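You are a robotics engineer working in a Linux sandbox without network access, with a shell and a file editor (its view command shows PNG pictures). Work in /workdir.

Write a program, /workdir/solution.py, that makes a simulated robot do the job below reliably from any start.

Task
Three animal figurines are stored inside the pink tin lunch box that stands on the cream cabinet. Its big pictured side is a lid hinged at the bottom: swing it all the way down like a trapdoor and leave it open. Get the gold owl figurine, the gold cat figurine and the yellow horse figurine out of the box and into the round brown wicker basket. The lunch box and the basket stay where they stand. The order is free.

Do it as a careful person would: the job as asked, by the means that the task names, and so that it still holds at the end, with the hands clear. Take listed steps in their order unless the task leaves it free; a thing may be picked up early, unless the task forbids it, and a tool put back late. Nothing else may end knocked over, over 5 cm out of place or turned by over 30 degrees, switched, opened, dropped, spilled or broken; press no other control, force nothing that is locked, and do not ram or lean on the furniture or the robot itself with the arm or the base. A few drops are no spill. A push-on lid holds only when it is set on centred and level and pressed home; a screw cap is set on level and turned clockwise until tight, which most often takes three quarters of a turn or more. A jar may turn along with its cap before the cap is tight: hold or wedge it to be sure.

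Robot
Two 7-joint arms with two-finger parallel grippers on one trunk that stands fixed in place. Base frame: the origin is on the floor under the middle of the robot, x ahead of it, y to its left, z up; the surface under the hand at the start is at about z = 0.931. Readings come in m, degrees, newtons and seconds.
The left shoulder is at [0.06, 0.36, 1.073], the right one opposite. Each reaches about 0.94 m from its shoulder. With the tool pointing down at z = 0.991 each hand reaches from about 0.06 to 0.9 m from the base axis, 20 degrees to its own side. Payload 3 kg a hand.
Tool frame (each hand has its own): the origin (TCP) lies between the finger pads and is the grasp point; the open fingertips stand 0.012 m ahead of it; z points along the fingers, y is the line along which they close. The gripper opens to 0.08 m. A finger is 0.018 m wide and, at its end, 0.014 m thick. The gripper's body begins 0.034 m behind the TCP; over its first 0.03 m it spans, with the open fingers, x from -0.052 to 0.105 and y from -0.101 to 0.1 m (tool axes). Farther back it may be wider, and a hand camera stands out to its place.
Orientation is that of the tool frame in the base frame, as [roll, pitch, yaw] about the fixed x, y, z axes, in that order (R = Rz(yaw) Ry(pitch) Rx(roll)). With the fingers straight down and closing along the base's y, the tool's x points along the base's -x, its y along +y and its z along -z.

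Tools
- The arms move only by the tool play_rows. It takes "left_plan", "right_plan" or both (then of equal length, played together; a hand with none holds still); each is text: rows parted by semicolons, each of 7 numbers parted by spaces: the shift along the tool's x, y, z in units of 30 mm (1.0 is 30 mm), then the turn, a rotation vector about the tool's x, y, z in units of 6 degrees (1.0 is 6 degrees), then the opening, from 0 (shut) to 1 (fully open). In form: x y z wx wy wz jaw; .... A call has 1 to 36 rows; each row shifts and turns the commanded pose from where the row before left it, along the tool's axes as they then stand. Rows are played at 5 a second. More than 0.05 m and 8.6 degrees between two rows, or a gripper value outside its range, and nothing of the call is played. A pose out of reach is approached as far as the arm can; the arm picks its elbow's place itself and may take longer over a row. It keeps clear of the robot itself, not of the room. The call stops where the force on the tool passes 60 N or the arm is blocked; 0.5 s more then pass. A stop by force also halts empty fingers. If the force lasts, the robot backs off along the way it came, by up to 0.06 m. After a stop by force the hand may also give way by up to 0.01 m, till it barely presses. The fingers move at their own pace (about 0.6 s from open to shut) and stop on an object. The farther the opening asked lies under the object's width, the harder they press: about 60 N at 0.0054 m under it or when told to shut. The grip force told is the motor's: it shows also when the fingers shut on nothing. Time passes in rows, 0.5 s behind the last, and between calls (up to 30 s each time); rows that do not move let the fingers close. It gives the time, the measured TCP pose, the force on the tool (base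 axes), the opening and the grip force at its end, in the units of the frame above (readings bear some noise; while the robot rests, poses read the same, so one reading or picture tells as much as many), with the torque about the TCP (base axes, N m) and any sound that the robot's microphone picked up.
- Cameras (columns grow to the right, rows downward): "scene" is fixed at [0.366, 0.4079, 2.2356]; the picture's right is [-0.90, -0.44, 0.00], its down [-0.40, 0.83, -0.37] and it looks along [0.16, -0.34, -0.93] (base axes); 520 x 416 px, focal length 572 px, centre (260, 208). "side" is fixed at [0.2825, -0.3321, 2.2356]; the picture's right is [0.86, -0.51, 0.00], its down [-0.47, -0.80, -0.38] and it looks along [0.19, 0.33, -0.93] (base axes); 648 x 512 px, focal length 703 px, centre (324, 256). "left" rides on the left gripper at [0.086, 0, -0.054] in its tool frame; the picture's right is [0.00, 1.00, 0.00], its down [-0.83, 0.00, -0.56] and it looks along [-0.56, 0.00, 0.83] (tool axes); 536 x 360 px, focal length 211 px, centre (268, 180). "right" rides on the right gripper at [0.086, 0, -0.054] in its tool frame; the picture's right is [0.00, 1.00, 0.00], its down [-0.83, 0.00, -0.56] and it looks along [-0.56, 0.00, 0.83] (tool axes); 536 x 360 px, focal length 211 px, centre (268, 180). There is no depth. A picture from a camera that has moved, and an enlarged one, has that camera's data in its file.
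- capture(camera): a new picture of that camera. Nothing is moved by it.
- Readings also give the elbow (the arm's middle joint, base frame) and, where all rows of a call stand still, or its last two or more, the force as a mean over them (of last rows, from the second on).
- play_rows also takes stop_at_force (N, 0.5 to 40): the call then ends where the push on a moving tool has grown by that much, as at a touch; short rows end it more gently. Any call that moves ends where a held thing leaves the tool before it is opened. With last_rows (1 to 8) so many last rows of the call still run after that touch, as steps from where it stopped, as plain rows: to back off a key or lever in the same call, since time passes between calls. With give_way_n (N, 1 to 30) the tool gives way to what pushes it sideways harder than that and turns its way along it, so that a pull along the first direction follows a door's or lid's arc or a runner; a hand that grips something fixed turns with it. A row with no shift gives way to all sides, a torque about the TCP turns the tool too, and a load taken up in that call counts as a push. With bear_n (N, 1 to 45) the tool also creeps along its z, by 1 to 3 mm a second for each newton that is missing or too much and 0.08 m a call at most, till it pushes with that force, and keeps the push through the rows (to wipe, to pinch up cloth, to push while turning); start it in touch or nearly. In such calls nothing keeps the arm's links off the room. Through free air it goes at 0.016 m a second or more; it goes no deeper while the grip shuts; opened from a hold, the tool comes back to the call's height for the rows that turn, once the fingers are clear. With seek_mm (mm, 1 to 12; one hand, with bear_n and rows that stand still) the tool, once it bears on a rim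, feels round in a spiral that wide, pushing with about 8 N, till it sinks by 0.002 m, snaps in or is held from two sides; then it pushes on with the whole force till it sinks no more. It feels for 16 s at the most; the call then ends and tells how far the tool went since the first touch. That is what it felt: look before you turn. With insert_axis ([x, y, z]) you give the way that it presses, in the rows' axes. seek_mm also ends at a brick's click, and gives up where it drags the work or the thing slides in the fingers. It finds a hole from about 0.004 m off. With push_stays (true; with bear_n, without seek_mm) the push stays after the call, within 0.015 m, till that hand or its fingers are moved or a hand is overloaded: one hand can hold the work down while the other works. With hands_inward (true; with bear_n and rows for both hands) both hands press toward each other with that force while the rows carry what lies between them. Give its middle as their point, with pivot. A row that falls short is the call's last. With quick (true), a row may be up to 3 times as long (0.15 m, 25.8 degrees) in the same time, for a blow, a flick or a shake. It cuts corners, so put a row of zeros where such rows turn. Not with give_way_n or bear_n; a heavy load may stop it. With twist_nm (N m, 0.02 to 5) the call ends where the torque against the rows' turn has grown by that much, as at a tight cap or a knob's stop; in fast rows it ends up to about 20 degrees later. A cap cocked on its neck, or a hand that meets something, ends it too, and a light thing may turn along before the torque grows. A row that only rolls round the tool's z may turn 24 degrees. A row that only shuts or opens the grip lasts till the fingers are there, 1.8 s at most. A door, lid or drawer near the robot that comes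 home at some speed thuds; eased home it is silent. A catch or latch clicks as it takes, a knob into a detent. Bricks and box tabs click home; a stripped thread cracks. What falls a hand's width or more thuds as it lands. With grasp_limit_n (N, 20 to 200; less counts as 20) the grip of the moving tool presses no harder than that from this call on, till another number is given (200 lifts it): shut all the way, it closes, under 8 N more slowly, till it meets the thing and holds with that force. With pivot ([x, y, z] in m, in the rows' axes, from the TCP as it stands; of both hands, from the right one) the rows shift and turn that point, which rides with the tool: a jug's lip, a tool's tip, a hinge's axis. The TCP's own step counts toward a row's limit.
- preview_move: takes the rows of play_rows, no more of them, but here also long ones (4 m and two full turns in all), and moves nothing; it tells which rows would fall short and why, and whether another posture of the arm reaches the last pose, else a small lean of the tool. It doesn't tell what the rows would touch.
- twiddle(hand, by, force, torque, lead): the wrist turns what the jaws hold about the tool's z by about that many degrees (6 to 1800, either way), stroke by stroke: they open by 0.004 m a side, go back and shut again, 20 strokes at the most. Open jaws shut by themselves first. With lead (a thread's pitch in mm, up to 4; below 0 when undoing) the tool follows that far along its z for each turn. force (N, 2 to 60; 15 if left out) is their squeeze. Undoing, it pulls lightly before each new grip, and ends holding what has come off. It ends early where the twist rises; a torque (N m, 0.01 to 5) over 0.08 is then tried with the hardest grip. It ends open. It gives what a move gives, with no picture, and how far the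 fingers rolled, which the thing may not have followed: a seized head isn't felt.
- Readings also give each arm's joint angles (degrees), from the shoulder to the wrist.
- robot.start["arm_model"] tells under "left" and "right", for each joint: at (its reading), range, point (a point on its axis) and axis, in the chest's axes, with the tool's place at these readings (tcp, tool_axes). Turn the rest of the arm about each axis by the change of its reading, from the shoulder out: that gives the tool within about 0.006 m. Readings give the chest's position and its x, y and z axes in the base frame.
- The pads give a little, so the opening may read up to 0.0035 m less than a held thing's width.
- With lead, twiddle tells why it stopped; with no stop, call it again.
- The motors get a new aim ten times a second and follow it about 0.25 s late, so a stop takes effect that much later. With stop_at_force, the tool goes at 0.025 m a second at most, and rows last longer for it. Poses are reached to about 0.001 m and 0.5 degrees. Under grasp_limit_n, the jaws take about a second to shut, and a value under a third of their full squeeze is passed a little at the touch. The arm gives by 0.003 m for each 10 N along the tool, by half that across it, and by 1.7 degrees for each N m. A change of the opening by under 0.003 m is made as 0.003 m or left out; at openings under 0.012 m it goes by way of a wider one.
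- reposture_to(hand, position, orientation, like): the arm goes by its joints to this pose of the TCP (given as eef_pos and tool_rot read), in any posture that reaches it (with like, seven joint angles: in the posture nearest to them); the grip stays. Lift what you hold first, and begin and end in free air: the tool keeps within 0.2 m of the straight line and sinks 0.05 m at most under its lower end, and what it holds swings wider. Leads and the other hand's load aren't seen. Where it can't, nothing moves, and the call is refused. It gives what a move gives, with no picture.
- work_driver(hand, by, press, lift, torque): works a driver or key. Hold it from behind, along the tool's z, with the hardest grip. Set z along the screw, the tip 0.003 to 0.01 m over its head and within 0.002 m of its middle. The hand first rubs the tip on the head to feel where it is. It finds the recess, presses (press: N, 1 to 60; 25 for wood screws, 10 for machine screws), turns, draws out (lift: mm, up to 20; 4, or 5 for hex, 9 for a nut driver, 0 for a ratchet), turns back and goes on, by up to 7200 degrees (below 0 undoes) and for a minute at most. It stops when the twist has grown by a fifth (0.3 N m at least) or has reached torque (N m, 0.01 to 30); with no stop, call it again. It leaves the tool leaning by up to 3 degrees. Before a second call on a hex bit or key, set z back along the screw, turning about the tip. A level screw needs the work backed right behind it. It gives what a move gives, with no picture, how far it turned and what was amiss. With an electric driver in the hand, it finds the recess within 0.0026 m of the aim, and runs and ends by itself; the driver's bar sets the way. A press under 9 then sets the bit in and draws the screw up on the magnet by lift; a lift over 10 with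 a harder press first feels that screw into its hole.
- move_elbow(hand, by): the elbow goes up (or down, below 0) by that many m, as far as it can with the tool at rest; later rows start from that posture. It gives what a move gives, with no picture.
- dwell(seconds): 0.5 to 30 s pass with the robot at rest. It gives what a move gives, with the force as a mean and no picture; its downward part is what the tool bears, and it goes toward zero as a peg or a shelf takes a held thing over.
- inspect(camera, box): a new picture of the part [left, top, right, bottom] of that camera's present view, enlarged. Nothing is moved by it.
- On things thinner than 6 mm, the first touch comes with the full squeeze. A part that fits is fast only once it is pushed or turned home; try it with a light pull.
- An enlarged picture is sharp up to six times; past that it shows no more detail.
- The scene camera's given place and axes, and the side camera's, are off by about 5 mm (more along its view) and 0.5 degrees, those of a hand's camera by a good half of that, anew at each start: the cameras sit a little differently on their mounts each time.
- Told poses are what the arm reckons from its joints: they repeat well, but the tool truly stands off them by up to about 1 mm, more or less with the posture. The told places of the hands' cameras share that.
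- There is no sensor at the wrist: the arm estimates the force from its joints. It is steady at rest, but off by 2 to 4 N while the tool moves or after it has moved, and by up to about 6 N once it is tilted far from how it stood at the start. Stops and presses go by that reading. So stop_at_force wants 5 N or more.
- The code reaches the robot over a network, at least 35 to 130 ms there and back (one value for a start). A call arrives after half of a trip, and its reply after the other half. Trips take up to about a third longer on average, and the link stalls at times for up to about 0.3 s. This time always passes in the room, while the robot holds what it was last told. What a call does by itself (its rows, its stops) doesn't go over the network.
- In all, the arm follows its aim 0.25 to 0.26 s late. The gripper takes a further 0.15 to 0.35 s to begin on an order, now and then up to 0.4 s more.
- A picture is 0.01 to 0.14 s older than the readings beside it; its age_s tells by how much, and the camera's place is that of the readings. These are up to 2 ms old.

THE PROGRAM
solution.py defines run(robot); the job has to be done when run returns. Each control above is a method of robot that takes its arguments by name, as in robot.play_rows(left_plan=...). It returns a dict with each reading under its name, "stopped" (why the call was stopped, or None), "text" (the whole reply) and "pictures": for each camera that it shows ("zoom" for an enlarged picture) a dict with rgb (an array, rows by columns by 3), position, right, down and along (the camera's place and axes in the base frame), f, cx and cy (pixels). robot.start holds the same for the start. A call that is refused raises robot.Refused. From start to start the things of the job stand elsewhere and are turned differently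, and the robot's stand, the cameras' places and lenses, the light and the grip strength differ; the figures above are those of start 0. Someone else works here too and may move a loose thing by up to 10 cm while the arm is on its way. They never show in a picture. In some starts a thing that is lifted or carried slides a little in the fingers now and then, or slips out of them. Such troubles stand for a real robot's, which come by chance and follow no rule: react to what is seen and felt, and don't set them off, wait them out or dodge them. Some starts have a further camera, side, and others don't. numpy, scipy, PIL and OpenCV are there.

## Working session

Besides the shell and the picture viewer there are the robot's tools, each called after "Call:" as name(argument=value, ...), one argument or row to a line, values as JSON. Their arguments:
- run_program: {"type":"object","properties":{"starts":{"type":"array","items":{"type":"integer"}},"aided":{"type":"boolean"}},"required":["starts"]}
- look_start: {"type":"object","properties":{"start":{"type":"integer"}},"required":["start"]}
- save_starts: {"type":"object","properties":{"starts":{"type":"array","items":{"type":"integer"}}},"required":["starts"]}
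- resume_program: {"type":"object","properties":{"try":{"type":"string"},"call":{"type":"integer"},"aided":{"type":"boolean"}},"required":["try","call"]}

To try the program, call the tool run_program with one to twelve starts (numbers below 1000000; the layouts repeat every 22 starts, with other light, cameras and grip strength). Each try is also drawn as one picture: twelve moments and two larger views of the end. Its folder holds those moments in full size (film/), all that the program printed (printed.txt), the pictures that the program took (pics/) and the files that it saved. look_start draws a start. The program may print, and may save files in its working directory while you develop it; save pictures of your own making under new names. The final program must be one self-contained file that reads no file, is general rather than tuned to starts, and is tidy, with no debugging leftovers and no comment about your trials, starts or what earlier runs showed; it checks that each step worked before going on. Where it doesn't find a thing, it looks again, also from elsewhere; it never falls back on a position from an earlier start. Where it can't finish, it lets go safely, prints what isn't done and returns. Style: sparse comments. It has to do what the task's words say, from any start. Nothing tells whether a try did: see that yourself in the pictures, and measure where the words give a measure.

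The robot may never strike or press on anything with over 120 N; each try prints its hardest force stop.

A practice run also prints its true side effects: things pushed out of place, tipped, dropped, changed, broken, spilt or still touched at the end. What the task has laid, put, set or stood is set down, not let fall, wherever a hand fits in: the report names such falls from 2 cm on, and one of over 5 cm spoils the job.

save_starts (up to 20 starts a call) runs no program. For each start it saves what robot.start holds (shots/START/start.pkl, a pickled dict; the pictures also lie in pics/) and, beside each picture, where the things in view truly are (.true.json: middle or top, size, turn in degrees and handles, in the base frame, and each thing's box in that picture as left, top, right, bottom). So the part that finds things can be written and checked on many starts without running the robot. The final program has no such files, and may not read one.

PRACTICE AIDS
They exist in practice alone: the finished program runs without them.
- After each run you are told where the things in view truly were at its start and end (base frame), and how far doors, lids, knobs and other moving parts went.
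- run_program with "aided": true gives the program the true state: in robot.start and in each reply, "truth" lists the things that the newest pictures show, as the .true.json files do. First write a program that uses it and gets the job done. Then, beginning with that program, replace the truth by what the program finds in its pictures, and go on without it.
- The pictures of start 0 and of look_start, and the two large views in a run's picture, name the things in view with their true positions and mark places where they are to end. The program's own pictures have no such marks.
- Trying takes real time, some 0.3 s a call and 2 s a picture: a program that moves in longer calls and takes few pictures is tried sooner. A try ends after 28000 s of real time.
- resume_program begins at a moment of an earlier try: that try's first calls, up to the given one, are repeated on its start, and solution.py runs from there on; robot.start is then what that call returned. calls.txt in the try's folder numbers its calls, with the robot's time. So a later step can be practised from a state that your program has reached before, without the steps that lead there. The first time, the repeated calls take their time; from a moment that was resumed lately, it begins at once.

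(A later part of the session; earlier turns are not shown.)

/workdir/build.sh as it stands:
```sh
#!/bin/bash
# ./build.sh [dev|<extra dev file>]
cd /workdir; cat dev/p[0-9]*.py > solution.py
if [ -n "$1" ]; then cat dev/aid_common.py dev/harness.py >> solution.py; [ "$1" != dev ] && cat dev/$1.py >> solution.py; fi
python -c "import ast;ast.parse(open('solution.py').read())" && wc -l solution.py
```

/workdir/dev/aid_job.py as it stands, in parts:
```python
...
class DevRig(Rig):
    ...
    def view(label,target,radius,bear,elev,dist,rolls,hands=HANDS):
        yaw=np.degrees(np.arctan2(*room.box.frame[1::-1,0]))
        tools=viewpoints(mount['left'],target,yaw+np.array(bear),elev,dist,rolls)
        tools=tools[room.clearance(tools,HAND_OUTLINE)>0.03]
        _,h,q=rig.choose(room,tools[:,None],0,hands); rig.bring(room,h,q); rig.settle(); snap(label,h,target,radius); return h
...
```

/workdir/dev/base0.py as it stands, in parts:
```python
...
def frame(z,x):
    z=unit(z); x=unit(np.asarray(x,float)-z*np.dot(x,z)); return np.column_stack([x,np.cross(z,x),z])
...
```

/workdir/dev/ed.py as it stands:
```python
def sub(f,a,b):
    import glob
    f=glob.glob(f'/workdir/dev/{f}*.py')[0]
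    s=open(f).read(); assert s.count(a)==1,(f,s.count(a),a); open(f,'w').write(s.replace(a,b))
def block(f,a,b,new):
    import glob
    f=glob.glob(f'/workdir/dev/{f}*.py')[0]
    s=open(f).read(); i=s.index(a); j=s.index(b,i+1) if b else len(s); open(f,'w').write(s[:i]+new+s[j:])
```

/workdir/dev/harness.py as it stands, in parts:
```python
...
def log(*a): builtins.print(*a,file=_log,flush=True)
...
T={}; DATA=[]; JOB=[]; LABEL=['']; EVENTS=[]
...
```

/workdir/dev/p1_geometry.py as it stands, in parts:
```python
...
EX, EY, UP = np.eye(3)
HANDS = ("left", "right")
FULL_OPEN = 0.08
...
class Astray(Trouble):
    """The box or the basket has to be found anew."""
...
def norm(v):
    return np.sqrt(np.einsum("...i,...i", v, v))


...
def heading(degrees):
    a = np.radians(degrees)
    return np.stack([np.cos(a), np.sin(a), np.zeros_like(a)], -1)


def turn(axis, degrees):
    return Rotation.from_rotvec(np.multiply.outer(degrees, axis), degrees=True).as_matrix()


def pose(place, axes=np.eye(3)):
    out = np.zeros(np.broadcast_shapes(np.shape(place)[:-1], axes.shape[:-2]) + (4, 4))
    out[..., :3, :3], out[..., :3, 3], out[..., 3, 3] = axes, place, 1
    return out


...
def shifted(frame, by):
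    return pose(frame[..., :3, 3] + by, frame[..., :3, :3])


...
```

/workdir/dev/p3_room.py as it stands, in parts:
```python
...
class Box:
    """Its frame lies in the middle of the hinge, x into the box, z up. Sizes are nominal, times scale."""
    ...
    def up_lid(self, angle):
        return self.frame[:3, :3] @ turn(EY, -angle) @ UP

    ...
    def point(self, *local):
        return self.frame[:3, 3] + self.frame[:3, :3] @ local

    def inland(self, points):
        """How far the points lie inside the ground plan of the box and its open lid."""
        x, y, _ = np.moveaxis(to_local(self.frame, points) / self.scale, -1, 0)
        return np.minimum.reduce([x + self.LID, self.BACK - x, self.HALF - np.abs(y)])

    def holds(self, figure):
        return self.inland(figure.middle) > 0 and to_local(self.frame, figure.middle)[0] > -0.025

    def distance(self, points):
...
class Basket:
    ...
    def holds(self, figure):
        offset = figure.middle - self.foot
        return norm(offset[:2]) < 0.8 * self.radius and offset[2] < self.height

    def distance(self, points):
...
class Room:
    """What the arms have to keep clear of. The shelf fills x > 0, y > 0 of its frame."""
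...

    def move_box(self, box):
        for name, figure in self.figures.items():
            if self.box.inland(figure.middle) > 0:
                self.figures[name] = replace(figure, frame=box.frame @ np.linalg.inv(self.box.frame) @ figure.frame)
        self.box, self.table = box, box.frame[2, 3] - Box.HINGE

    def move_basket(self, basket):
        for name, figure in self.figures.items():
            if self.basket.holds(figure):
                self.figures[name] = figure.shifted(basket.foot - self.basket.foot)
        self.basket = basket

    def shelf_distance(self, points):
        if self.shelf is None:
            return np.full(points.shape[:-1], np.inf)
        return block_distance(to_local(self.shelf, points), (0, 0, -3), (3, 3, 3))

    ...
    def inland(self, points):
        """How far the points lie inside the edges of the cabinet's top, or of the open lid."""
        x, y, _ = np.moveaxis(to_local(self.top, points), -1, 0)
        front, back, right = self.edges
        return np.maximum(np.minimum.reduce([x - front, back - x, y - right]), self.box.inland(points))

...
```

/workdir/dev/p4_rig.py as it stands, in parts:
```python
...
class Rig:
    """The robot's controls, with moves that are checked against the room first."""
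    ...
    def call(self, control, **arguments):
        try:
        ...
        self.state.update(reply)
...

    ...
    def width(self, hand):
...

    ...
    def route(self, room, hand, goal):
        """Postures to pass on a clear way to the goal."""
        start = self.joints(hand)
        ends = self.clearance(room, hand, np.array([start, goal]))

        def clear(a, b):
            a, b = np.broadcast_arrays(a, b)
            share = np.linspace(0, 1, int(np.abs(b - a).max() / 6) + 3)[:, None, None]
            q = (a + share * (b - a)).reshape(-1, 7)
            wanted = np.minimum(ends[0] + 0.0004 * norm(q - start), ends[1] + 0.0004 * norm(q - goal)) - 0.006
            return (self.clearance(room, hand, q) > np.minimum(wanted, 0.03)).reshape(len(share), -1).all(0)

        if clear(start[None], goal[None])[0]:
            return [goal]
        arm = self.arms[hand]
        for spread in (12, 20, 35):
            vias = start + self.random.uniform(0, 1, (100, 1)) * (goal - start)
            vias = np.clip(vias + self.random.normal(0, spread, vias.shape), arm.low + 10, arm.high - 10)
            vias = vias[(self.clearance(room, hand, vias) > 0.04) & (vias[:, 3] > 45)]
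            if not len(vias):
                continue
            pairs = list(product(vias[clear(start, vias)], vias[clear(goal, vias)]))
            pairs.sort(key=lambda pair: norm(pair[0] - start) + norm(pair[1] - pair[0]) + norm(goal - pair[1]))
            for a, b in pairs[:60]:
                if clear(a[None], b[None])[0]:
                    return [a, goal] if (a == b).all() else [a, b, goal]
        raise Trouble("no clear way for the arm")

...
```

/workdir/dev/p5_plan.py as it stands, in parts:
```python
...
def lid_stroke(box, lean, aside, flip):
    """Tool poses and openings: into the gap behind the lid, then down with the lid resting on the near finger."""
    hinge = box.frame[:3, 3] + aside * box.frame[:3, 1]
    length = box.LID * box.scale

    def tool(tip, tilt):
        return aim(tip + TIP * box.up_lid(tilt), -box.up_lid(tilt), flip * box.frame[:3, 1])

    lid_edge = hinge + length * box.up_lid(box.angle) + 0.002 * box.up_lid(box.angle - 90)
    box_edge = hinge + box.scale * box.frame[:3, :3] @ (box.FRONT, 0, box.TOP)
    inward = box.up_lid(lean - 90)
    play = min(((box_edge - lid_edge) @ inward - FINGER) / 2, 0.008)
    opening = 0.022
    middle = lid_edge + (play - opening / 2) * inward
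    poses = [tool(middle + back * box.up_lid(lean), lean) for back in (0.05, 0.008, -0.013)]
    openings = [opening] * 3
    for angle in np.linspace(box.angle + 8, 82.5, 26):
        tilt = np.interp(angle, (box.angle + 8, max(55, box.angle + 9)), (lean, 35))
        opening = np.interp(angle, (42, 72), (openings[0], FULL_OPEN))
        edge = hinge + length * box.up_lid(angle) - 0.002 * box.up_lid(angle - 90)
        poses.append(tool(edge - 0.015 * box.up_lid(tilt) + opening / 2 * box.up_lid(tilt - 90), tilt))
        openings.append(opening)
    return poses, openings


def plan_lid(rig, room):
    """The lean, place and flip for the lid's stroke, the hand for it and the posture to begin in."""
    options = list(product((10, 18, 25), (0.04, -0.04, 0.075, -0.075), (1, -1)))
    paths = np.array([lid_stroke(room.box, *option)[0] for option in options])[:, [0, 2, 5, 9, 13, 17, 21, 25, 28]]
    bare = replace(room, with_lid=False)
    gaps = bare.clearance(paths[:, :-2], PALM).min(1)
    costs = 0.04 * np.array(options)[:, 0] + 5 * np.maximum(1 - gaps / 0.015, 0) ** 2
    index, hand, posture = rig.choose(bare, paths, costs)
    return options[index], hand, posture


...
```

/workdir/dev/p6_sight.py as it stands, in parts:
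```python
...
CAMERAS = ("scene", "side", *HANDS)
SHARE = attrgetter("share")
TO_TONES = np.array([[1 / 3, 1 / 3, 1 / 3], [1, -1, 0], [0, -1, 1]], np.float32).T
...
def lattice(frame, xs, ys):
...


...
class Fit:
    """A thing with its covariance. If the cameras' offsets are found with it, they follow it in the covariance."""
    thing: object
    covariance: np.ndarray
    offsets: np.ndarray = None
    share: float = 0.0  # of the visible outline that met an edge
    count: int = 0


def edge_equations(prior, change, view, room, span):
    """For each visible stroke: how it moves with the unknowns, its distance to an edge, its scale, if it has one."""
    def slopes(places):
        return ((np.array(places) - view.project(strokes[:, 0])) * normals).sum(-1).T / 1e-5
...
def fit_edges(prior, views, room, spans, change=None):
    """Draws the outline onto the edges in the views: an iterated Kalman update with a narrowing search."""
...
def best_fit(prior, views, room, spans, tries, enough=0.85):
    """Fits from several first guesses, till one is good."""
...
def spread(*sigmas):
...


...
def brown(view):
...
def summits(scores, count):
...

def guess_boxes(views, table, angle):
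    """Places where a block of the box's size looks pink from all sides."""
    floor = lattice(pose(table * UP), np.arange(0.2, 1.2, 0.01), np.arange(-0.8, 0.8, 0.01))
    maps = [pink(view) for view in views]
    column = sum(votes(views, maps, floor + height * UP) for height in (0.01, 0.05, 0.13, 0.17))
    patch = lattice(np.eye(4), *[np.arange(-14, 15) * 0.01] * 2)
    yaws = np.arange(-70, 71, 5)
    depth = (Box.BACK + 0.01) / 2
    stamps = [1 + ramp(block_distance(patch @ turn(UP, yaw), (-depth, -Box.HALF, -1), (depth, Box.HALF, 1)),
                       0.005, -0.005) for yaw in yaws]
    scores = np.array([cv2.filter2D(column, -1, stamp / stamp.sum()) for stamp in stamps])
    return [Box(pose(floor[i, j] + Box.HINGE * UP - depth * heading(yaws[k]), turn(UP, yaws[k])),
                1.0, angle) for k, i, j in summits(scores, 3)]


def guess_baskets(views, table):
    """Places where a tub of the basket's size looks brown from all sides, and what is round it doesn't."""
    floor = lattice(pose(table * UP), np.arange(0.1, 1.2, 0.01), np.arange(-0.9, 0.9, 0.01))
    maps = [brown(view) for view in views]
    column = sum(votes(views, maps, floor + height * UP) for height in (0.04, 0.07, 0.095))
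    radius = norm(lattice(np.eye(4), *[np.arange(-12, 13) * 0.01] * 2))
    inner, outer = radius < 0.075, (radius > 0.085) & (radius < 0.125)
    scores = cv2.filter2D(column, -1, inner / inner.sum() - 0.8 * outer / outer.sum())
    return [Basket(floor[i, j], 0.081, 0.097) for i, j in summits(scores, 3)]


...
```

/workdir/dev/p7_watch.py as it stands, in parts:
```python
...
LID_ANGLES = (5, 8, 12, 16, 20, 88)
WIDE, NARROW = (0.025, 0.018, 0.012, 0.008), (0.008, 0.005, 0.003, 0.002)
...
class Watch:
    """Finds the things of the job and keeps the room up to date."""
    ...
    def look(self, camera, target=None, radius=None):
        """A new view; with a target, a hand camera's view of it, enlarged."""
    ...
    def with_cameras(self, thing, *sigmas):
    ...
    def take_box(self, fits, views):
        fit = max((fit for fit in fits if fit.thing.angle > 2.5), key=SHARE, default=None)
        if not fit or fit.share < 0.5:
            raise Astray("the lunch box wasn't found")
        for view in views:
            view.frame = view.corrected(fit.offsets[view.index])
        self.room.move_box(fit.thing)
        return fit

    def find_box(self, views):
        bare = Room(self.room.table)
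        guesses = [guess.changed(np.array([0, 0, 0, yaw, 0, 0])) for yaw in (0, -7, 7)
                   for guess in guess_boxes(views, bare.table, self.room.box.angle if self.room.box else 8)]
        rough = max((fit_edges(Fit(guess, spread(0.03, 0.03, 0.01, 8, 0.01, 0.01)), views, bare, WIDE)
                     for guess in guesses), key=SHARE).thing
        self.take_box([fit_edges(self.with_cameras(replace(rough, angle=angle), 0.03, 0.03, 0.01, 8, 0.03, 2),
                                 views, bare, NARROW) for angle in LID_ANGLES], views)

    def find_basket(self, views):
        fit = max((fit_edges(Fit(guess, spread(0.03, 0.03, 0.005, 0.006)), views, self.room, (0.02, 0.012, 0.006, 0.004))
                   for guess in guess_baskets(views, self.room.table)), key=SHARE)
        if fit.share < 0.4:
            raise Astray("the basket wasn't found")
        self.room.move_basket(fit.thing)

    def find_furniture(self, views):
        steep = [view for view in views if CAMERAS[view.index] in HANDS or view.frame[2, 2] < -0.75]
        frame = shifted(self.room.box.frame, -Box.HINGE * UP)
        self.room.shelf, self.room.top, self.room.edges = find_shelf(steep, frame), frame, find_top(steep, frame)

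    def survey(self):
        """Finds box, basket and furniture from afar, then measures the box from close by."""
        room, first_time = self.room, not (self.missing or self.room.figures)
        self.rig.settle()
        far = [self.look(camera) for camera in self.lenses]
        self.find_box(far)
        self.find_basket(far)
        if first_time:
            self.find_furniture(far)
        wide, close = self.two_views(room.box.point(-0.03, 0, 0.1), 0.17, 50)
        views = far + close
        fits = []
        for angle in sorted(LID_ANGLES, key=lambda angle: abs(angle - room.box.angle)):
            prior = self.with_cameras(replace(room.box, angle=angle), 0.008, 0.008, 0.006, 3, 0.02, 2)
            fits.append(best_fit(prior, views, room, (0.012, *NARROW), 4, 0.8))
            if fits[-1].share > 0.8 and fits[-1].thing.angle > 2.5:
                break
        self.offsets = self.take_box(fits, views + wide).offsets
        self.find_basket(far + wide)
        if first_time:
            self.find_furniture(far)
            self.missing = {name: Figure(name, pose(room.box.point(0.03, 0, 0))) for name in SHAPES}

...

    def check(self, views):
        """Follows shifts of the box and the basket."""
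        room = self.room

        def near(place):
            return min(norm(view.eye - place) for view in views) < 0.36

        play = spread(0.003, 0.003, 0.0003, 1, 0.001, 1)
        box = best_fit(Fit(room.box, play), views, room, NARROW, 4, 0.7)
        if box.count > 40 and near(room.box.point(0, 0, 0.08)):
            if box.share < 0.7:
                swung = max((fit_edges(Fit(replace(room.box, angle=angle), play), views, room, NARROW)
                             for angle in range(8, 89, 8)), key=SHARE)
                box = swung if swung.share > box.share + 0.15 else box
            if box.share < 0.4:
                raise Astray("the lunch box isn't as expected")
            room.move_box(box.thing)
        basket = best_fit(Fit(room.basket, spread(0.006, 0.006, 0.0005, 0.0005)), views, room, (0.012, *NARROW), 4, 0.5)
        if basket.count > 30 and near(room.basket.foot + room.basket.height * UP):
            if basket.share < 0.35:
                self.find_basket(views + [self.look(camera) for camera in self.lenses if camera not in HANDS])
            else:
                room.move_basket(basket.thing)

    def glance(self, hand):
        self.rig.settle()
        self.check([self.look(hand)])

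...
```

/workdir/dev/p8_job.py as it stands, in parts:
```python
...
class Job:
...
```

Call:
run_program(
  starts=[44,51],
  aided=true,
)

```text
start 44: the program ran to its end; ended at 314 s after 205 calls; force stops 0; side effects: none; picture: runs/008_start44/film.png
truly, at the start (base frame, m): lunch box lid middle [0.722, 0.187, 1.021], turned to 7.0 degrees (shut 0.0, open 90.0); owl figurine middle [0.759, 0.251, 0.976], turned -92.0 degrees; wicker basket middle [0.591, -0.178, 0.978], turned 177.0 degrees; horse figurine middle [0.765, 0.186, 0.972], turned -92.0 degrees; cat figurine middle [0.756, 0.121, 0.979], turned -92.0 degrees; compact disc case middle [0.562, 0.551, 1.314], turned -95.0 degrees; compact disc case middle [0.562, 0.551, 1.303], turned -93.0 degrees; compact disc case middle [0.562, 0.551, 1.292], turned -89.0 degrees; compact disc case middle [0.562, 0.551, 1.281], turned -93.0 degrees; paperback book middle [0.538, 0.475, 1.064], turned -2.0 degrees; paperback book middle [0.544, 0.498, 1.064], turned -2.0 degrees; paperback book middle [0.543, 0.521, 1.064], turned -2.0 degrees; paperback book middle [0.538, 0.544, 1.064], turned -2.0 degrees; paperback book middle [0.542, 0.569, 1.064], turned -2.0 degrees; paperback book middle [0.541, 0.592, 1.064], turned -2.0 degrees
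truly, at the end (base frame, m): lunch box lid middle [0.652, 0.189, 0.938], turned to 88.2 degrees (shut 0.0, open 90.0); owl figurine middle [0.582, -0.216, 0.978], turned -88.0 degrees; wicker basket middle [0.59, -0.177, 0.978], turned 177.0 degrees; horse figurine middle [0.613, -0.177, 0.974], turned -90.0 degrees; cat figurine middle [0.582, -0.141, 0.981], turned -90.0 degrees; paperback book middle [0.538, 0.475, 1.064], turned -2.0 degrees; compact disc case middle [0.562, 0.551, 1.281], turned -93.0 degrees; compact disc case middle [0.562, 0.551, 1.292], turned -89.0 degrees; compact disc case middle [0.562, 0.551, 1.303], turned -93.0 degrees; compact disc case middle [0.562, 0.551, 1.314], turned -95.0 degrees; paperback book middle [0.544, 0.498, 1.064], turned -2.0 degrees; paperback book middle [0.543, 0.521, 1.064], turned -2.0 degrees; paperback book middle [0.538, 0.544, 1.064], turned -2.0 degrees; paperback book middle [0.542, 0.569, 1.064], turned -2.0 degrees; paperback book middle [0.541, 0.592, 1.064], turned -2.0 degrees; paperback book middle [0.544, 0.617, 1.064], turned -2.0 degrees
truly, parts that move: lunch box lid turns from 0 (shut) to 90 (open) degrees: 7 at the start, 7 to 88.3 on the way, 88.2 at the end
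The lid is open and the three figurines are in the basket.
events: ["#18 take_box : the lunch box wasn't found", '#145 advance owl: no clear way for the arm'] cpu 46

start 51: the program ran to its end; ended at 344 s after 224 calls; force stops 0; side effects: none; picture: runs/008_start51/film.png
truly, at the start (base frame, m): lunch box lid middle [0.835, 0.092, 1.012], turned to 7.0 degrees (shut 0.0, open 90.0); owl figurine middle [0.874, 0.154, 0.965], turned -94.0 degrees; wicker basket middle [0.81, -0.243, 0.97], turned 4.0 degrees; horse figurine middle [0.877, 0.089, 0.962], turned -94.0 degrees; cat figurine middle [0.864, 0.025, 0.968], turned -94.0 degrees; paperback book middle [0.621, 0.461, 1.052], turned -4.0 degrees; paperback book middle [0.627, 0.484, 1.052], turned -4.0 degrees; paperback book middle [0.627, 0.507, 1.052], turned -4.0 degrees; paperback book middle [0.623, 0.531, 1.052], turned -4.0 degrees; paperback book middle [0.628, 0.556, 1.052], turned -4.0 degrees
truly, at the end (base frame, m): lunch box lid middle [0.769, 0.102, 0.929], turned to 88.2 degrees (shut 0.0, open 90.0); owl figurine middle [0.774, -0.235, 0.967], turned -135.0 degrees; wicker basket middle [0.811, -0.246, 0.97], turned 5.0 degrees; horse figurine middle [0.836, -0.246, 0.963], turned -90.0 degrees; cat figurine middle [0.798, -0.283, 0.97], turned -88.0 degrees; paperback book middle [0.621, 0.461, 1.052], turned -4.0 degrees; paperback book middle [0.627, 0.484, 1.052], turned -4.0 degrees; paperback book middle [0.627, 0.507, 1.052], turned -4.0 degrees; paperback book middle [0.623, 0.531, 1.052], turned -4.0 degrees; paperback book middle [0.628, 0.556, 1.052], turned -4.0 degrees; paperback book middle [0.628, 0.579, 1.052], turned -4.0 degrees
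truly, parts that move: lunch box lid turns from 0 (shut) to 90 (open) degrees: 7 at the start, 7 to 88.2 on the way, 88.2 at the end
The lid is open and the three figurines are in the basket.
events: [] cpu 41
```

```bash
cd /workdir && grep -v '^     ' runs/008_start44/log.txt | grep -v '^let_go\|^grip\|^line_up\|^confirm\|^carry' | cut -c1-200
```

```text
best_fit  0.0s Fingers share 1.00 n 60
best_fit  0.0s Fingers share 1.00 n 60
take_box  0.0s 0.81 box err [ 104.3 -964.2    2.1  -46.6    0.1    1.1] true [0.733 0.187]
find_basket  0.2s box err [ 104.3 -964.2    2.1  -46.6    0.1    1.1] true [0.733 0.187] basket err [-3.   4.1  2.1 -2.4  2.6] true [0.591, -0.178]
find_furniture  0.0s (array([-0.272,  0.274,  0.   ]), array([-0.69,  0.08, -0.9 ]))
plan_views  0.1s right
best_fit  0.9s Box share 0.21 n 202
best_fit  0.9s Box share 0.18 n 195
best_fit  0.9s Box share 0.19 n 202
best_fit  0.9s Box share 0.19 n 196
best_fit  0.9s Box share 0.18 n 198
best_fit  1.0s Box share 0.17 n 260
take_box  TROUBLE the lunch box wasn't found
survey  TROUBLE the lunch box wasn't found
take_box  0.0s 0.90 box err [ 0.5  0.1 -0.1  0.1 -0.  -0.7] true [0.733 0.187] basket err [-3.   4.1  2.1 -2.4  2.6] true [0.591, -0.178]
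find_basket  0.2s box err [ 0.5  0.1 -0.1  0.1 -0.  -0.7] true [0.733 0.187] basket err [ 0.4 -0.2 -0.1 -1.1  0.8] true [0.591, -0.178]
find_furniture  0.0s (array([-0.297,  0.174,  0.   ]), array([-0.33 ,  0.2  , -0.485]))
plan_views  0.2s left
best_fit  0.3s Box share 0.91 n 432
take_box  0.0s 0.91 box err [-0.3 -0.2 -0.2  0.   0.2 -0.3] true [0.733 0.187] basket err [ 0.4 -0.2 -0.1 -1.1  0.8] true [0.591, -0.178]
find_basket  0.3s box err [-0.3 -0.2 -0.2  0.   0.2 -0.3] true [0.733 0.187] basket err [-1.1 -0.3 -0.2 -0.8  0.4] true [0.591, -0.178]
find_furniture  0.0s (array([-0.297,  0.179,  0.   ]), array([-0.335,  0.2  , -0.49 ]))
survey  3.5s box err [-0.3 -0.2 -0.2  0.   0.2 -0.3] true [0.733 0.187] basket err [-1.1 -0.3 -0.2 -0.8  0.4] true [0.591, -0.178]
plan_lid  0.3s ((10, -0.075, -1), 'left')
best_fit  0.0s Box share 0.81 n 93
best_fit  0.0s Basket share 0.00 n 0
check  0.1s box err [-0.1  0.2 -0.2 -0.   0.2 -0.2] true [0.733 0.187] basket err [-1.1 -0.3 -0.2 -0.8  0.4] true [0.591, -0.178]
plan_views  0.1s left
best_fit  0.1s Box share 0.92 n 117
best_fit  0.0s Basket share 0.00 n 0
check  0.1s box err [ 0.4 -0.2 -0.1 -0.1  0.2  0.1] true [0.738 0.187] basket err [-1.1 -0.3 -0.2 -0.8  0.4] true [0.591, -0.178]
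find_figure  2.4s 0.69 cat err [ 1.8 -1.2 -1.1] 9deg
find_figure  2.8s 0.68 horse err [-1.3 -0.8 -0.5] 2deg
find_figure  2.6s 0.55 owl err [-0.1 -0.3 -0.2] 1deg
examine (array([0.753, 0.187, 0.936]), 0.11) 8.0s []
open_lid  8.4s 
plan_transfer  0.7s hand left lean 50 w 0.0110 open 0.0310 fall 0.000 cost 2.1 LID goal [0.588 0.144 1.008]
best_fit  0.1s Box share 1.00 n 26
best_fit  0.0s Basket share 0.00 n 0
check  0.1s box err [ 0.4 -0.2 -0.1 -0.1  0.2  0.1] true [0.738 0.187] basket err [-1.1 -0.3 -0.2 -0.8  0.4] true [0.591, -0.178]
compare  0.1s 0.75 horse err [-0.8 -1.  -0.3] 0deg | prior horse err [-1.3 -0.8 -0.5] 2deg
compare  0.1s 0.65 horse err [-2.1 -0.1  2. ] 1deg | prior horse err [-2.5 -0.4  1.2] 2deg
advance horse 1.1s 
plan_transfer  2.1s hand right lean 10 w 0.0110 open 0.0310 fall 0.000 cost 1.0 BASKET goal [ 0.599 -0.179  1.003]
best_fit  0.1s Box share 0.88 n 48
best_fit  0.0s Basket share 0.00 n 0
check  0.1s box err [ 2.5  0.1 -0.2  0.1  0.2  0.4] true [0.738 0.187] basket err [-1.1 -0.3 -0.2 -0.8  0.4] true [0.591, -0.178]
compare  0.1s 0.66 horse err [-2.5 -0.3  1.9] 1deg | prior horse err [-2.5 -0.4  1.2] 2deg
best_fit  0.1s Box share 0.96 n 45
best_fit  0.1s Basket share 0.95 n 40
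check  0.2s box err [ 2.5  0.1 -0.2  0.1  0.2  0.4] true [0.738 0.187] basket err [-2.5 -0.5 -0.2 -1.2  0.1] true [0.591, -0.178]
compare  0.1s 0.69 horse err [-2.  -0.5  1. ] 1deg | prior horse err [-2.5 -0.5  1.3] 2deg
advance horse 2.9s 
plan_transfer  1.4s hand right lean 50 w 0.0291 open 0.0371 fall 0.000 cost 2.3 LID goal [0.606 0.146 1.011]
best_fit  0.1s Box share 0.94 n 17
best_fit  0.0s Basket share 0.00 n 0
check  0.1s box err [ 2.5  0.1 -0.2  0.1  0.2  0.4] true [0.738 0.187] basket err [-2.5 -0.5 -0.2 -1.2  0.1] true [0.591, -0.178]
compare  0.1s 0.64 cat err [ 1.8 -0.9 -1.2] 3deg | prior cat err [ 4.1 -0.9 -1.1] 9deg
compare  0.1s 0.78 cat err [0.6 0.1 0.5] 3deg | prior cat err [ 2.3 -1.4  0.9] 8deg
advance cat 1.9s 
plan_transfer  5.5s hand right lean 20 w 0.0291 open 0.0491 fall 0.000 cost 1.6 BASKET goal [ 0.577 -0.144  1.007]
best_fit  0.1s Box share 0.89 n 44
best_fit  0.0s Basket share 0.00 n 0
check  0.1s box err [ 1.2  0.  -0.2 -0.4  0.2  0.4] true [0.738 0.187] basket err [-2.5 -0.5 -0.2 -1.2  0.1] true [0.591, -0.178]
compare  0.1s 0.48 cat err [ 1.2 -0.1  0.9] 3deg | prior cat err [ 2.3 -1.4  0.9] 8deg
best_fit  0.0s Box share 0.00 n 0
best_fit  0.1s Basket share 1.00 n 32
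check  0.1s box err [ 1.2  0.  -0.2 -0.4  0.2  0.4] true [0.738 0.187] basket err [-0.8  0.5 -0.2 -1.3  0.1] true [0.591, -0.178]
compare  0.1s 0.52 cat err [ 1.3 -1.4  1.2] 4deg | prior cat err [ 2.2 -3.   1.4] 8deg
advance cat 6.1s 
plan_transfer  1.3s hand left lean 50 w 0.0338 open 0.0398 fall 0.000 cost 3.1 LID goal [0.609 0.143 1.008]
advance owl TROUBLE no clear way for the arm
plan_transfer  1.1s hand left lean 50 w 0.0338 open 0.0398 fall 0.000 cost 3.1 LID goal [0.609 0.143 1.008]
best_fit  0.1s Box share 0.94 n 18
best_fit  0.0s Basket share 0.00 n 0
check  0.1s box err [ 1.2  0.  -0.2 -0.4  0.2  0.4] true [0.738 0.187] basket err [ 0.2 -1.5 -0.2 -1.3  0.1] true [0.59, -0.176]
compare  0.1s 0.52 owl err [ 0.9 -0.5 -0.4] 3deg | prior owl err [ 0.4 -0.  -0.3] 2deg
compare  0.1s 0.48 owl err [-1.6  0.1  1.1] 0deg | prior owl err [-1.9  0.7  0.6] 1deg
advance owl 1.7s 
plan_transfer  6.9s hand right lean 20 w 0.0338 open 0.0538 fall 0.000 cost 1.5 BASKET goal [ 0.582 -0.214  1.004]
best_fit  0.1s Box share 0.88 n 57
best_fit  0.0s Basket share 0.00 n 0
check  0.1s box err [ 0.5 -2.  -0.2 -1.   0.2  0.6] true [0.738 0.187] basket err [ 0.2 -1.5 -0.2 -1.3  0.1] true [0.59, -0.176]
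compare  0.1s 0.66 owl err [-1.1 -0.4  0.2] 4deg | prior owl err [-1.9  0.7  0.6] 1deg
best_fit  0.1s Box share 0.71 n 24
best_fit  0.1s Basket share 0.94 n 64
check  0.2s box err [ 0.5 -2.  -0.2 -1.   0.2  0.6] true [0.738 0.187] basket err [-2.1 -3.1 -0.2 -1.4 -0. ] true [0.59, -0.176]
compare  0.1s 0.21 owl err [-1.   0.5  0.7] 3deg | prior owl err [-0.8  2.1  0.9] 1deg
advance owl 7.7s 
plan_views  0.3s right
best_fit  0.1s Box share 0.82 n 107
best_fit  0.1s Basket share 0.83 n 120
check  0.3s box err [ 0.5 -2.  -0.2 -1.   0.2  0.6] true [0.738 0.187] basket err [-1.5 -1.3 -0.2 -1.1 -0.4] true [0.59, -0.177]
compare  0.1s 0.70 cat err [-0.9 -1.1  1.6] 3deg | prior cat err [-0.4 -1.7  1.4] 9deg
compare  0.1s 0.39 horse err [-2.1 -0.9  1. ] 1deg | prior horse err [-1.4 -1.   1.3] 1deg
find_figure  2.2s 0.56 owl err [-1.2 -0.8  0.8] 2deg
examine (array([ 0.588, -0.179,  0.931]), 0.09) 3.2s []
advance owl 3.2s 
```

```bash
cd /workdir && grep -v '^     ' runs/008_start51/log.txt | grep -v '^let_go\|^grip\|^line_up\|^confirm\|^carry\|^advance' | cut -c1-200
```

```text
best_fit  0.0s Fingers share 0.98 n 60
best_fit  0.0s Fingers share 1.00 n 60
take_box  0.0s 0.89 box err [ 4.6  1.4 -1.5 -0.3  0.6 -0.2] true [0.845 0.091]
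find_basket  0.2s box err [ 4.6  1.4 -1.5 -0.3  0.6 -0.2] true [0.845 0.091] basket err [ 3.2 -0.6 -1.5 -0.7  2.8] true [0.81, -0.243]
find_furniture  0.0s (array([-0.347,  0.249,  0.   ]), array([-0.385,  0.155, -0.415]))
plan_views  0.1s left
best_fit  0.3s Box share 0.92 n 442
take_box  0.0s 0.92 box err [ 0.2  0.7 -1.6 -0.1  0.3 -0.1] true [0.845 0.091] basket err [ 3.2 -0.6 -1.5 -0.7  2.8] true [0.81, -0.243]
find_basket  0.3s box err [ 0.2  0.7 -1.6 -0.1  0.3 -0.1] true [0.845 0.091] basket err [-0.3 -0.5 -1.6 -1.   2.8] true [0.81, -0.243]
find_furniture  0.0s (array([-0.342,  0.249,  0.   ]), array([-0.38 ,  0.15 , -0.415]))
survey  2.9s box err [ 0.2  0.7 -1.6 -0.1  0.3 -0.1] true [0.845 0.091] basket err [-0.3 -0.5 -1.6 -1.   2.8] true [0.81, -0.243]
plan_lid  0.2s ((18, 0.04, 1), 'left')
best_fit  0.0s Box share 0.92 n 76
best_fit  0.0s Basket share 0.93 n 71
check  0.1s box err [-0.1  0.6 -1.5 -0.3  0.4 -0.1] true [0.845 0.091] basket err [-0.3 -0.5 -1.6 -1.   2.8] true [0.81, -0.243]
plan_views  0.1s left
best_fit  0.1s Box share 0.76 n 101
best_fit  0.0s Basket share 0.87 n 75
check  0.1s box err [-8.7 -0.2 -1.4  0.1  0.4 -0.6] true [0.853 0.091] basket err [ 0.9 -4.5 -1.6 -0.8  2.9] true [0.81, -0.243]
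find_figure  2.3s 0.62 cat err [-0.3  0.2  0.2] 1deg
find_figure  2.9s 0.46 horse err [-1.3  0.   0.2] 6deg
find_figure  2.7s 0.53 owl err [ 1.   0.3 -0.1] 3deg
examine (array([0.865, 0.09 , 0.925]), 0.11) 8.2s []
open_lid  8.6s 
plan_transfer  0.3s hand left lean 80 w 0.0110 open 0.0310 fall 0.000 cost 4.7 LID goal [0.689 0.057 0.997]
best_fit  0.3s Box share 0.41 n 17
best_fit  0.0s Basket share 0.00 n 0
check  0.3s box err [-8.7 -0.2 -1.4  0.1  0.4 -0.6] true [0.853 0.091] basket err [ 0.9 -4.5 -1.6 -0.8  2.9] true [0.81, -0.243]
compare  0.1s 0.72 horse err [-2.6  0.2 -0.5] 1deg | prior horse err [-1.3  0.   0.2] 6deg
compare  0.1s 0.63 horse err [-5.4 -0.3  0.4] 1deg | prior horse err [-3.3 -0.5  0.9] 3deg
plan_transfer  1.4s hand right lean 10 w 0.0110 open 0.0310 fall 0.000 cost 1.0 BASKET goal [ 0.82  -0.248  0.992]
best_fit  0.1s Box share 0.83 n 47
best_fit  0.1s Basket share 0.88 n 41
check  0.1s box err [-7.4  0.7 -1.4  0.2  0.4 -0.4] true [0.853 0.091] basket err [ 0.9 -4.5 -1.6 -0.8  2.9] true [0.81, -0.243]
compare  0.1s 0.67 horse err [-2.   0.2  0.9] 1deg | prior horse err [-3.3 -0.5  0.9] 3deg
best_fit  0.1s Box share 0.87 n 23
best_fit  0.1s Basket share 0.90 n 40
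check  0.2s box err [-7.4  0.7 -1.4  0.2  0.4 -0.4] true [0.853 0.091] basket err [-1.1  0.1 -1.6 -0.9  2.9] true [0.81, -0.243]
compare  0.1s 0.69 horse err [-2.   0.6 -0.1] 2deg | prior horse err [-3.2  0.   0.3] 3deg
plan_transfer  1.4s hand left lean 50 w 0.0286 open 0.0406 fall 0.000 cost 3.0 LID goal [0.707 0.06  1.001]
best_fit  0.0s Box share 0.00 n 0
best_fit  0.1s Basket share 0.76 n 37
check  0.1s box err [-7.4  0.7 -1.4  0.2  0.4 -0.4] true [0.853 0.091] basket err [ 3.6 -6.6 -1.6 -0.9  2.9] true [0.81, -0.243]
compare  0.1s 0.60 cat err [ 3.4 -0.7  0.5] 2deg | prior cat err [1.3 0.9 0.2] 1deg
compare  0.1s 0.66 cat err [0.8 0.8 0.7] 2deg | prior cat err [0.8 0.9 1.3] 1deg
plan_transfer  3.2s hand right lean 20 w 0.0286 open 0.0486 fall 0.000 cost 1.7 BASKET goal [ 0.801 -0.287  0.995]
best_fit  0.3s Box share 0.68 n 60
best_fit  0.0s Basket share 0.00 n 0
check  1.3s box err [-4.5  0.3 -1.3 -0.6  0.4 -0.3] true [0.853 0.091] basket err [ 3.6 -6.6 -1.6 -0.9  2.9] true [0.81, -0.243]
compare  0.1s 0.82 cat err [1.6 1.5 0.7] 2deg | prior cat err [0.8 0.9 1.3] 1deg
best_fit  0.4s Box share 0.52 n 42
best_fit  0.1s Basket share 0.97 n 65
check  0.4s box err [-4.5  0.3 -1.3 -0.6  0.4 -0.3] true [0.853 0.091] basket err [ 0.  -2.  -1.6 -0.9  2.8] true [0.81, -0.243]
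compare  0.1s 0.24 cat err [2.6 3.7 2.1] 3deg | prior cat err [3.6 3.5 2.1] 7deg
plan_views  0.2s right
best_fit  0.3s Box share 0.83 n 84
best_fit  0.1s Basket share 0.57 n 120
check  0.4s box err [ 2.2  3.7 -1.3 -0.5  0.4  1. ] true [0.853 0.091] basket err [-0.9  0.8 -1.6 -0.8  2.8] true [0.812, -0.248]
compare  0.1s 0.53 horse err [-1.4  1.8 -0.5] 1deg | prior horse err [-1.9 -0.   0.3] 2deg
find_figure  2.8s 0.62 cat err [ 0.6 -0.9  0.3] 6deg
examine (array([ 0.81 , -0.245,  0.92 ]), 0.09) 3.6s []
plan_transfer  1.0s hand left lean 50 w 0.0330 open 0.0410 fall 0.000 cost 4.1 LID goal [0.721 0.061 0.995]
best_fit  0.0s Box share 0.00 n 0
best_fit  0.0s Basket share 0.00 n 0
check  0.0s box err [ 2.2  3.7 -1.3 -0.5  0.4  1. ] true [0.853 0.091] basket err [-0.9  0.8 -1.6 -0.8  2.8] true [0.812, -0.248]
compare  0.1s 0.40 owl err [11.5  2.7 -0.2] 6deg | prior owl err [12.8  2.8 -0.1] 2deg
compare  0.1s 0.27 owl err [7.9 2.  1.1] 8deg | prior owl err [8.2 3.3 1.1] 2deg
plan_views  0.2s left
best_fit  0.1s Box share 0.90 n 167
best_fit  0.1s Basket share 0.95 n 92
check  0.3s box err [ 1.4  1.6 -1.3  0.1  0.4  1. ] true [0.854 0.093] basket err [ 0.3  0.4 -1.6 -0.9  2.5] true [0.812, -0.248]
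find_figure  2.5s 0.68 owl err [ 0.6 -0.5 -1.2] 1deg
examine (array([0.726, 0.061, 0.967]), 0.19) 3.1s [array([0.7174, 0.0577, 0.9643])]
plan_views  0.2s left
best_fit  0.1s Box share 0.90 n 150
best_fit  0.1s Basket share 0.84 n 81
check  0.2s box err [ 3.2  1.2 -1.3 -0.1  0.3 -0.1] true [0.854 0.093] basket err [ 2.  -2.7 -1.6 -0.8  2.4] true [0.812, -0.248]
find_figure  2.5s 0.67 owl err [ 0.1 -0.4  0.4] 1deg
examine (array([0.717, 0.058, 0.964]), 0.08) 3.1s []
plan_transfer  3.1s hand right lean 10 w 0.0327 open 0.0527 fall 0.000 cost 2.0 BASKET goal [ 0.778 -0.237  0.991]
best_fit  0.1s Box share 1.00 n 49
best_fit  0.0s Basket share 0.00 n 0
check  0.1s box err [ 4.3  1.3 -1.3 -0.1  0.3 -0.1] true [0.854 0.093] basket err [ 2.  -2.7 -1.6 -0.8  2.4] true [0.812, -0.248]
compare  0.1s 0.61 owl err [0.9 0.3 0.4] 1deg | prior owl err [ 0.1 -0.4  0.4] 1deg
best_fit  0.1s Box share 1.00 n 21
best_fit  0.1s Basket share 0.95 n 60
check  0.2s box err [ 4.3  1.3 -1.3 -0.1  0.3 -0.1] true [0.854 0.093] basket err [-2.2  1.  -1.6 -0.8  2.4] true [0.812, -0.248]
compare  0.1s 0.27 owl err [-0.4  0.1  0. ] 2deg | prior owl err [1.  0.5 0.2] 1deg
plan_views  0.1s right
best_fit  0.1s Box share 0.95 n 39
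best_fit  0.1s Basket share 0.83 n 120
check  0.2s box err [ 4.3  1.3 -1.3 -0.1  0.3 -0.1] true [0.854 0.093] basket err [-0.6 -1.  -1.6 -0.5  2.3] true [0.811, -0.246]
compare  0.1s 0.52 horse err [-1.4  0.5 -0.8] 1deg | prior horse err [-2.1  1.  -0.5] 1deg
compare  0.1s 0.75 cat err [ 0.9 -0.2 -0.1] 4deg | prior cat err [ 0.9 -1.8  0.3] 5deg
find_figure  2.3s 0.54 owl err [-0.7 -0.  -0.2] 1deg
examine (array([ 0.81 , -0.247,  0.92 ]), 0.09) 3.0s []
```

```bash
cd /workdir && python - <<'E'
import sys; sys.path.insert(0,'dev')
from ed import *
block('p7','    def find_box(self','    def find_furniture','''    def find_box(self, views):
        bare = Room(self.room.table)
        guess = guess_box(views, bare.table, self.room.box.angle if self.room.box else 8)
        rough = best_fit(Fit(guess, spread(0.02, 0.02, 0.007, 8, 0.01, 0.01)), views, bare, WIDE, 8).thing
        self.take_box([fit_edges(self.with_cameras(replace(rough, angle=angle), 0.03, 0.03, 0.01, 8, 0.03, 2),
                                 views, bare, NARROW) for angle in LID_ANGLES], views)

    def find_basket(self, views):
        for guess in guess_baskets(views, self.room):
            prior = Fit(guess, spread(0.02, 0.02, 0.003, 0.004))
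            fit = best_fit(prior, views, self.room, (0.02, 0.012, 0.006, 0.004), 4, 0.7)
            if fit.share > 0.4 and fit.count > 30:
                self.room.move_basket(fit.thing)
                return
        raise Astray("the basket wasn't found")

''')
block('p7','    def check(self','    def glance','''    def refit(self, thing, middle, play, views):
        """Fits a thing where it was, or near by if that is clearly better. None if the views show too little."""
        if min(norm(view.eye - middle) for view in views) > 0.38:
            return None
        fit = fit_edges(Fit(thing, play / 100), views, self.room, NARROW[2:])
        if fit.count < 30:
            return None
        if fit.share < 0.88:
            moved = best_fit(Fit(thing, play), views, self.room, NARROW, 8, 0.9)
            if moved.share > fit.share + 0.08 and moved.count > 0.8 * fit.count:
                return moved
        return fit

    def check(self, views):
        """Follows shifts of the box and the basket, and the lid's angle."""
        room, play = self.room, spread(0.008, 0.005, 0.0005, 2, 0.001, 1)
        box = self.refit(room.box, room.box.point(0, 0, 0.08), play, views)
        if box and box.count > 45:
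            if box.share < 0.7:
                swung = max((fit_edges(Fit(replace(room.box, angle=angle), play), views, room, NARROW)
                             for angle in range(8, 89, 8)), key=MERIT)
                box = swung if swung.merit > box.merit + 0.15 else box
            if box.share < 0.4:
                raise Astray("the lunch box isn't as expected")
            room.move_box(box.thing)
        rim = room.basket.foot + room.basket.height * UP
        basket = self.refit(room.basket, rim, spread(0.012, 0.012, 0.001, 0.001), views)
        if basket and basket.share < 0.4:
            self.find_basket(views + [self.look(camera) for camera in self.lenses if camera not in HANDS])
        elif basket:
            room.move_basket(basket.thing)

''')
s=open('dev/p7_watch.py').read().replace('key=SHARE','key=MERIT'); open('dev/p7_watch.py','w').write(s)
sub('p6','SHARE = attrgetter("share")','MERIT = attrgetter("merit")')
sub('p6','key=SHARE','key=MERIT')
sub('p6','''    count: int = 0
''','''    count: int = 0

    @property
    def merit(self):
        return self.share * self.count / (self.count + 20)
''')
sub('p6','''def guess_boxes(views, table, angle):
    """Places where a block''','''def guess_box(views, table, angle):
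    """The place where a block''')
block('p6','''    return [Box(pose(floor[i, j]''','''    maps = [brown(view)''','''    k, i, j = next(summits(scores, 1))
    return Box(pose(floor[i, j] + Box.HINGE * UP - depth * heading(yaws[k]), turn(UP, yaws[k])), 1.0, angle)


def guess_baskets(views, room):
    """Places on the top where a tub of the basket's size looks brown from all sides, and what is round it doesn't."""
    floor = lattice(pose(room.table * UP), np.arange(0.1, 1.2, 0.01), np.arange(-0.9, 0.9, 0.01))
''')
sub('p6','''    return [Basket(floor[i, j], 0.081''','''    scores[(room.inland(floor) < 0) | (room.shelf_distance(floor) < 0.04) | (room.box.distance(floor) < 0.04)] = -99
    return [Basket(floor[i, j], 0.081''')
sub('p7','''        self.find_basket(far)
        if first_time:
            self.find_furniture(far)
''','''        if first_time:
            self.find_furniture(far)
        self.find_basket(far)
''')
block('p3','    def move_box(self','    def shelf_distance','''    def move_box(self, box):
        """Figurines go along with a clear shift; a slight one is taken as a better measurement."""
        for name, figure in self.figures.items():
            if self.box.inland(figure.middle) > 0 and norm(box.frame[:3, 3] - self.box.frame[:3, 3]) > 0.012:
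                self.figures[name] = replace(figure, frame=box.frame @ np.linalg.inv(self.box.frame) @ figure.frame)
        self.box, self.table = box, box.frame[2, 3] - Box.HINGE

    def move_basket(self, basket):
        for name, figure in self.figures.items():
            if self.basket.holds(figure):
                self.figures[name] = figure.shifted(basket.foot - self.basket.foot)
        self.basket = basket

''')
sub('p4','for spread in (12, 20, 35):','for scatter in (12, 20, 35, 8, 16, 28, 45, 20, 35):')
sub('p4','self.random.normal(0, spread, vias.shape)','self.random.normal(0, scatter, vias.shape)')
E
cat > dev/x_lid.py <<'E'
def _follow(s,hand,goals,speed=0.12,openings=None,_old=Rig.follow,**k):
    def tell(lab):
        s.call('inspect',camera='scene',box=[0,0,500,400]); l=T['lunch box lid']; log('LIDSTEP',lab,l['pivot'],l['now'],s.width(hand))
    if openings is not None and len(goals)>10:
        for i in range(0,len(goals),3):
            r=_old(s,hand,goals[i:i+3],speed,openings[i:i+3],**k); tell('%d plan %.1f'%(i,np.linspace(15,82.5,26)[min(i+2,25)]))
        return r
    r=_old(s,hand,goals,speed,openings,**k); tell('other'); return r
Rig.follow=_follow
def _ex(*a): raise SystemExit
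Watch.examine=lambda *a:[]
Job.in_basket=lambda *a:True
E
./build.sh x_lid
```

```text
1905 solution.py
```

Call:
run_program(
  starts=[51],
  aided=true,
)

```text
start 51: the program ran to its end; ended at 50 s after 53 calls; force stops 0; side effects: none; picture: runs/009_start51/film.png
truly, at the start (base frame, m): lunch box lid middle [0.835, 0.092, 1.012], turned to 7.0 degrees (shut 0.0, open 90.0); owl figurine middle [0.874, 0.154, 0.965], turned -94.0 degrees; wicker basket middle [0.81, -0.243, 0.97], turned 4.0 degrees; horse figurine middle [0.877, 0.089, 0.962], turned -94.0 degrees; cat figurine middle [0.864, 0.025, 0.968], turned -94.0 degrees; paperback book middle [0.621, 0.461, 1.052], turned -4.0 degrees; paperback book middle [0.627, 0.484, 1.052], turned -4.0 degrees; paperback book middle [0.627, 0.507, 1.052], turned -4.0 degrees; paperback book middle [0.623, 0.531, 1.052], turned -4.0 degrees; paperback book middle [0.628, 0.556, 1.052], turned -4.0 degrees
truly, at the end (base frame, m): lunch box lid middle [0.768, 0.097, 0.929], turned to 88.2 degrees (shut 0.0, open 90.0); owl figurine middle [0.882, 0.153, 0.965], turned -95.0 degrees; wicker basket middle [0.81, -0.243, 0.97], turned 4.0 degrees; horse figurine middle [0.885, 0.088, 0.962], turned -95.0 degrees; cat figurine middle [0.872, 0.024, 0.968], turned -95.0 degrees; paperback book middle [0.621, 0.461, 1.052], turned -4.0 degrees; paperback book middle [0.627, 0.484, 1.052], turned -4.0 degrees; paperback book middle [0.627, 0.507, 1.052], turned -4.0 degrees; paperback book middle [0.623, 0.531, 1.052], turned -4.0 degrees; paperback book middle [0.628, 0.556, 1.052], turned -4.0 degrees; paperback book middle [0.628, 0.579, 1.052], turned -4.0 degrees
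truly, parts that move: lunch box lid turns from 0 (shut) to 90 (open) degrees: 7 at the start, 7 to 88.2 on the way, 88.2 at the end
The lid is open and the three figurines are in the basket.
events: [] cpu 5
```

```bash
cd /workdir && grep 'LIDSTEP\|survey\|check' runs/009_start51/log.txt | cut -c1-200
```

```text
survey  3.5s box err [ 0.3  0.7 -1.5 -0.1  0.3 -0.2] true [0.845 0.091] basket err [-0.3 -0.4 -1.5 -0.9  2.7] true [0.81, -0.243]
check  0.0s box err [-0.   0.5 -1.5 -0.2  0.3 -0.1] true [0.845 0.091] basket err [-0.3 -0.4 -1.5 -0.9  2.7] true [0.81, -0.243]
LIDSTEP other [0.845, 0.091, 0.927] 7.0 0.0225
LIDSTEP other [0.845, 0.091, 0.927] 7.0 0.0225
LIDSTEP 0 plan 20.4 [0.845, 0.091, 0.927] 14.2 0.0225
LIDSTEP 3 plan 28.5 [0.846, 0.091, 0.927] 29.0 0.0225
LIDSTEP 6 plan 36.6 [0.846, 0.091, 0.927] 37.1 0.0225
LIDSTEP 9 plan 44.7 [0.846, 0.091, 0.927] 45.1 0.0273
LIDSTEP 12 plan 52.8 [0.846, 0.091, 0.927] 53.8 0.0424
LIDSTEP 15 plan 60.9 [0.848, 0.091, 0.927] 62.6 0.0586
LIDSTEP 18 plan 69.0 [0.852, 0.091, 0.927] 72.2 0.0745
LIDSTEP 21 plan 77.1 [0.853, 0.09, 0.927] 81.1 0.0796
LIDSTEP 24 plan 82.5 [0.853, 0.09, 0.927] 88.2 0.0796
LIDSTEP other [0.853, 0.09, 0.927] 88.2 0.0796
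LIDSTEP other [0.853, 0.09, 0.927] 88.2 0.0796
```

```bash
cd /workdir && python - <<'E'
import sys; sys.path.insert(0,'dev')
from ed import *
block('p5','''    for angle in np.linspace(box.angle + 8, 82.5, 26)''','''    return poses, openings''','''    # The fingers open half way down, where their lag swings the lid rather than pushes the box.
    first = min(box.angle + 8, 82.5)
    halfway = max(first, 44)
    stages = [(first, lean, opening, 0.016), (halfway, 35, opening, 0.016), (halfway, 35, FULL_OPEN, 0.016),
              (halfway, 35, FULL_OPEN, 0.016), (82.5, 35, FULL_OPEN, 0.012)]
    for before, after, count in zip(stages, stages[1:], (10, 10, 3, 14)):
        for angle, tilt, opening, depth in np.linspace(before, after, count):
            edge = hinge + length * box.up_lid(angle) - 0.002 * box.up_lid(angle - 90)
            poses.append(tool(edge - depth * box.up_lid(tilt) + opening / 2 * box.up_lid(tilt - 90), tilt))
            openings.append(opening)
''')
sub('p5','[:, [0, 2, 5, 9, 13, 17, 21, 25, 28]]','[:, [0, 2, 5, 9, 12, 22, 30, 35, 39]]')
E
cat > dev/x_lid.py <<'E'
def _follow(s,hand,goals,speed=0.12,openings=None,_old=Rig.follow,**k):
    r=_old(s,hand,goals,speed,openings,**k)
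    if LABEL[-1].startswith('open_lid') and (len(goals)>10 or speed==0.012):
        s.call('inspect',camera=hand,box=[0,0,500,360]); l=T['lunch box lid']; log('LIDSTEP',l['pivot'],l['now'],s.width(hand))
    return r
Rig.follow=_follow
E
./build.sh x_lid
cat > dev/summ.sh <<'E'
#!/bin/bash
for d in "$@"; do echo "== $d"; grep -v '^     \|^let_go [a-z]* [0-9]\|^grip [a-z]* [0-9]\|^line_up [a-z]* [0-9]\|^confirm\|^carry [a-z]* [0-9]\|^advance\|^best_fit\|^plan_views\|^take_box\|^find_basket\|^find_furn\|^check\|^open_lid  [0-9]' $d/log.txt | cut -c1-170; done
E
chmod +x dev/summ.sh
```

```text
1903 solution.py
```

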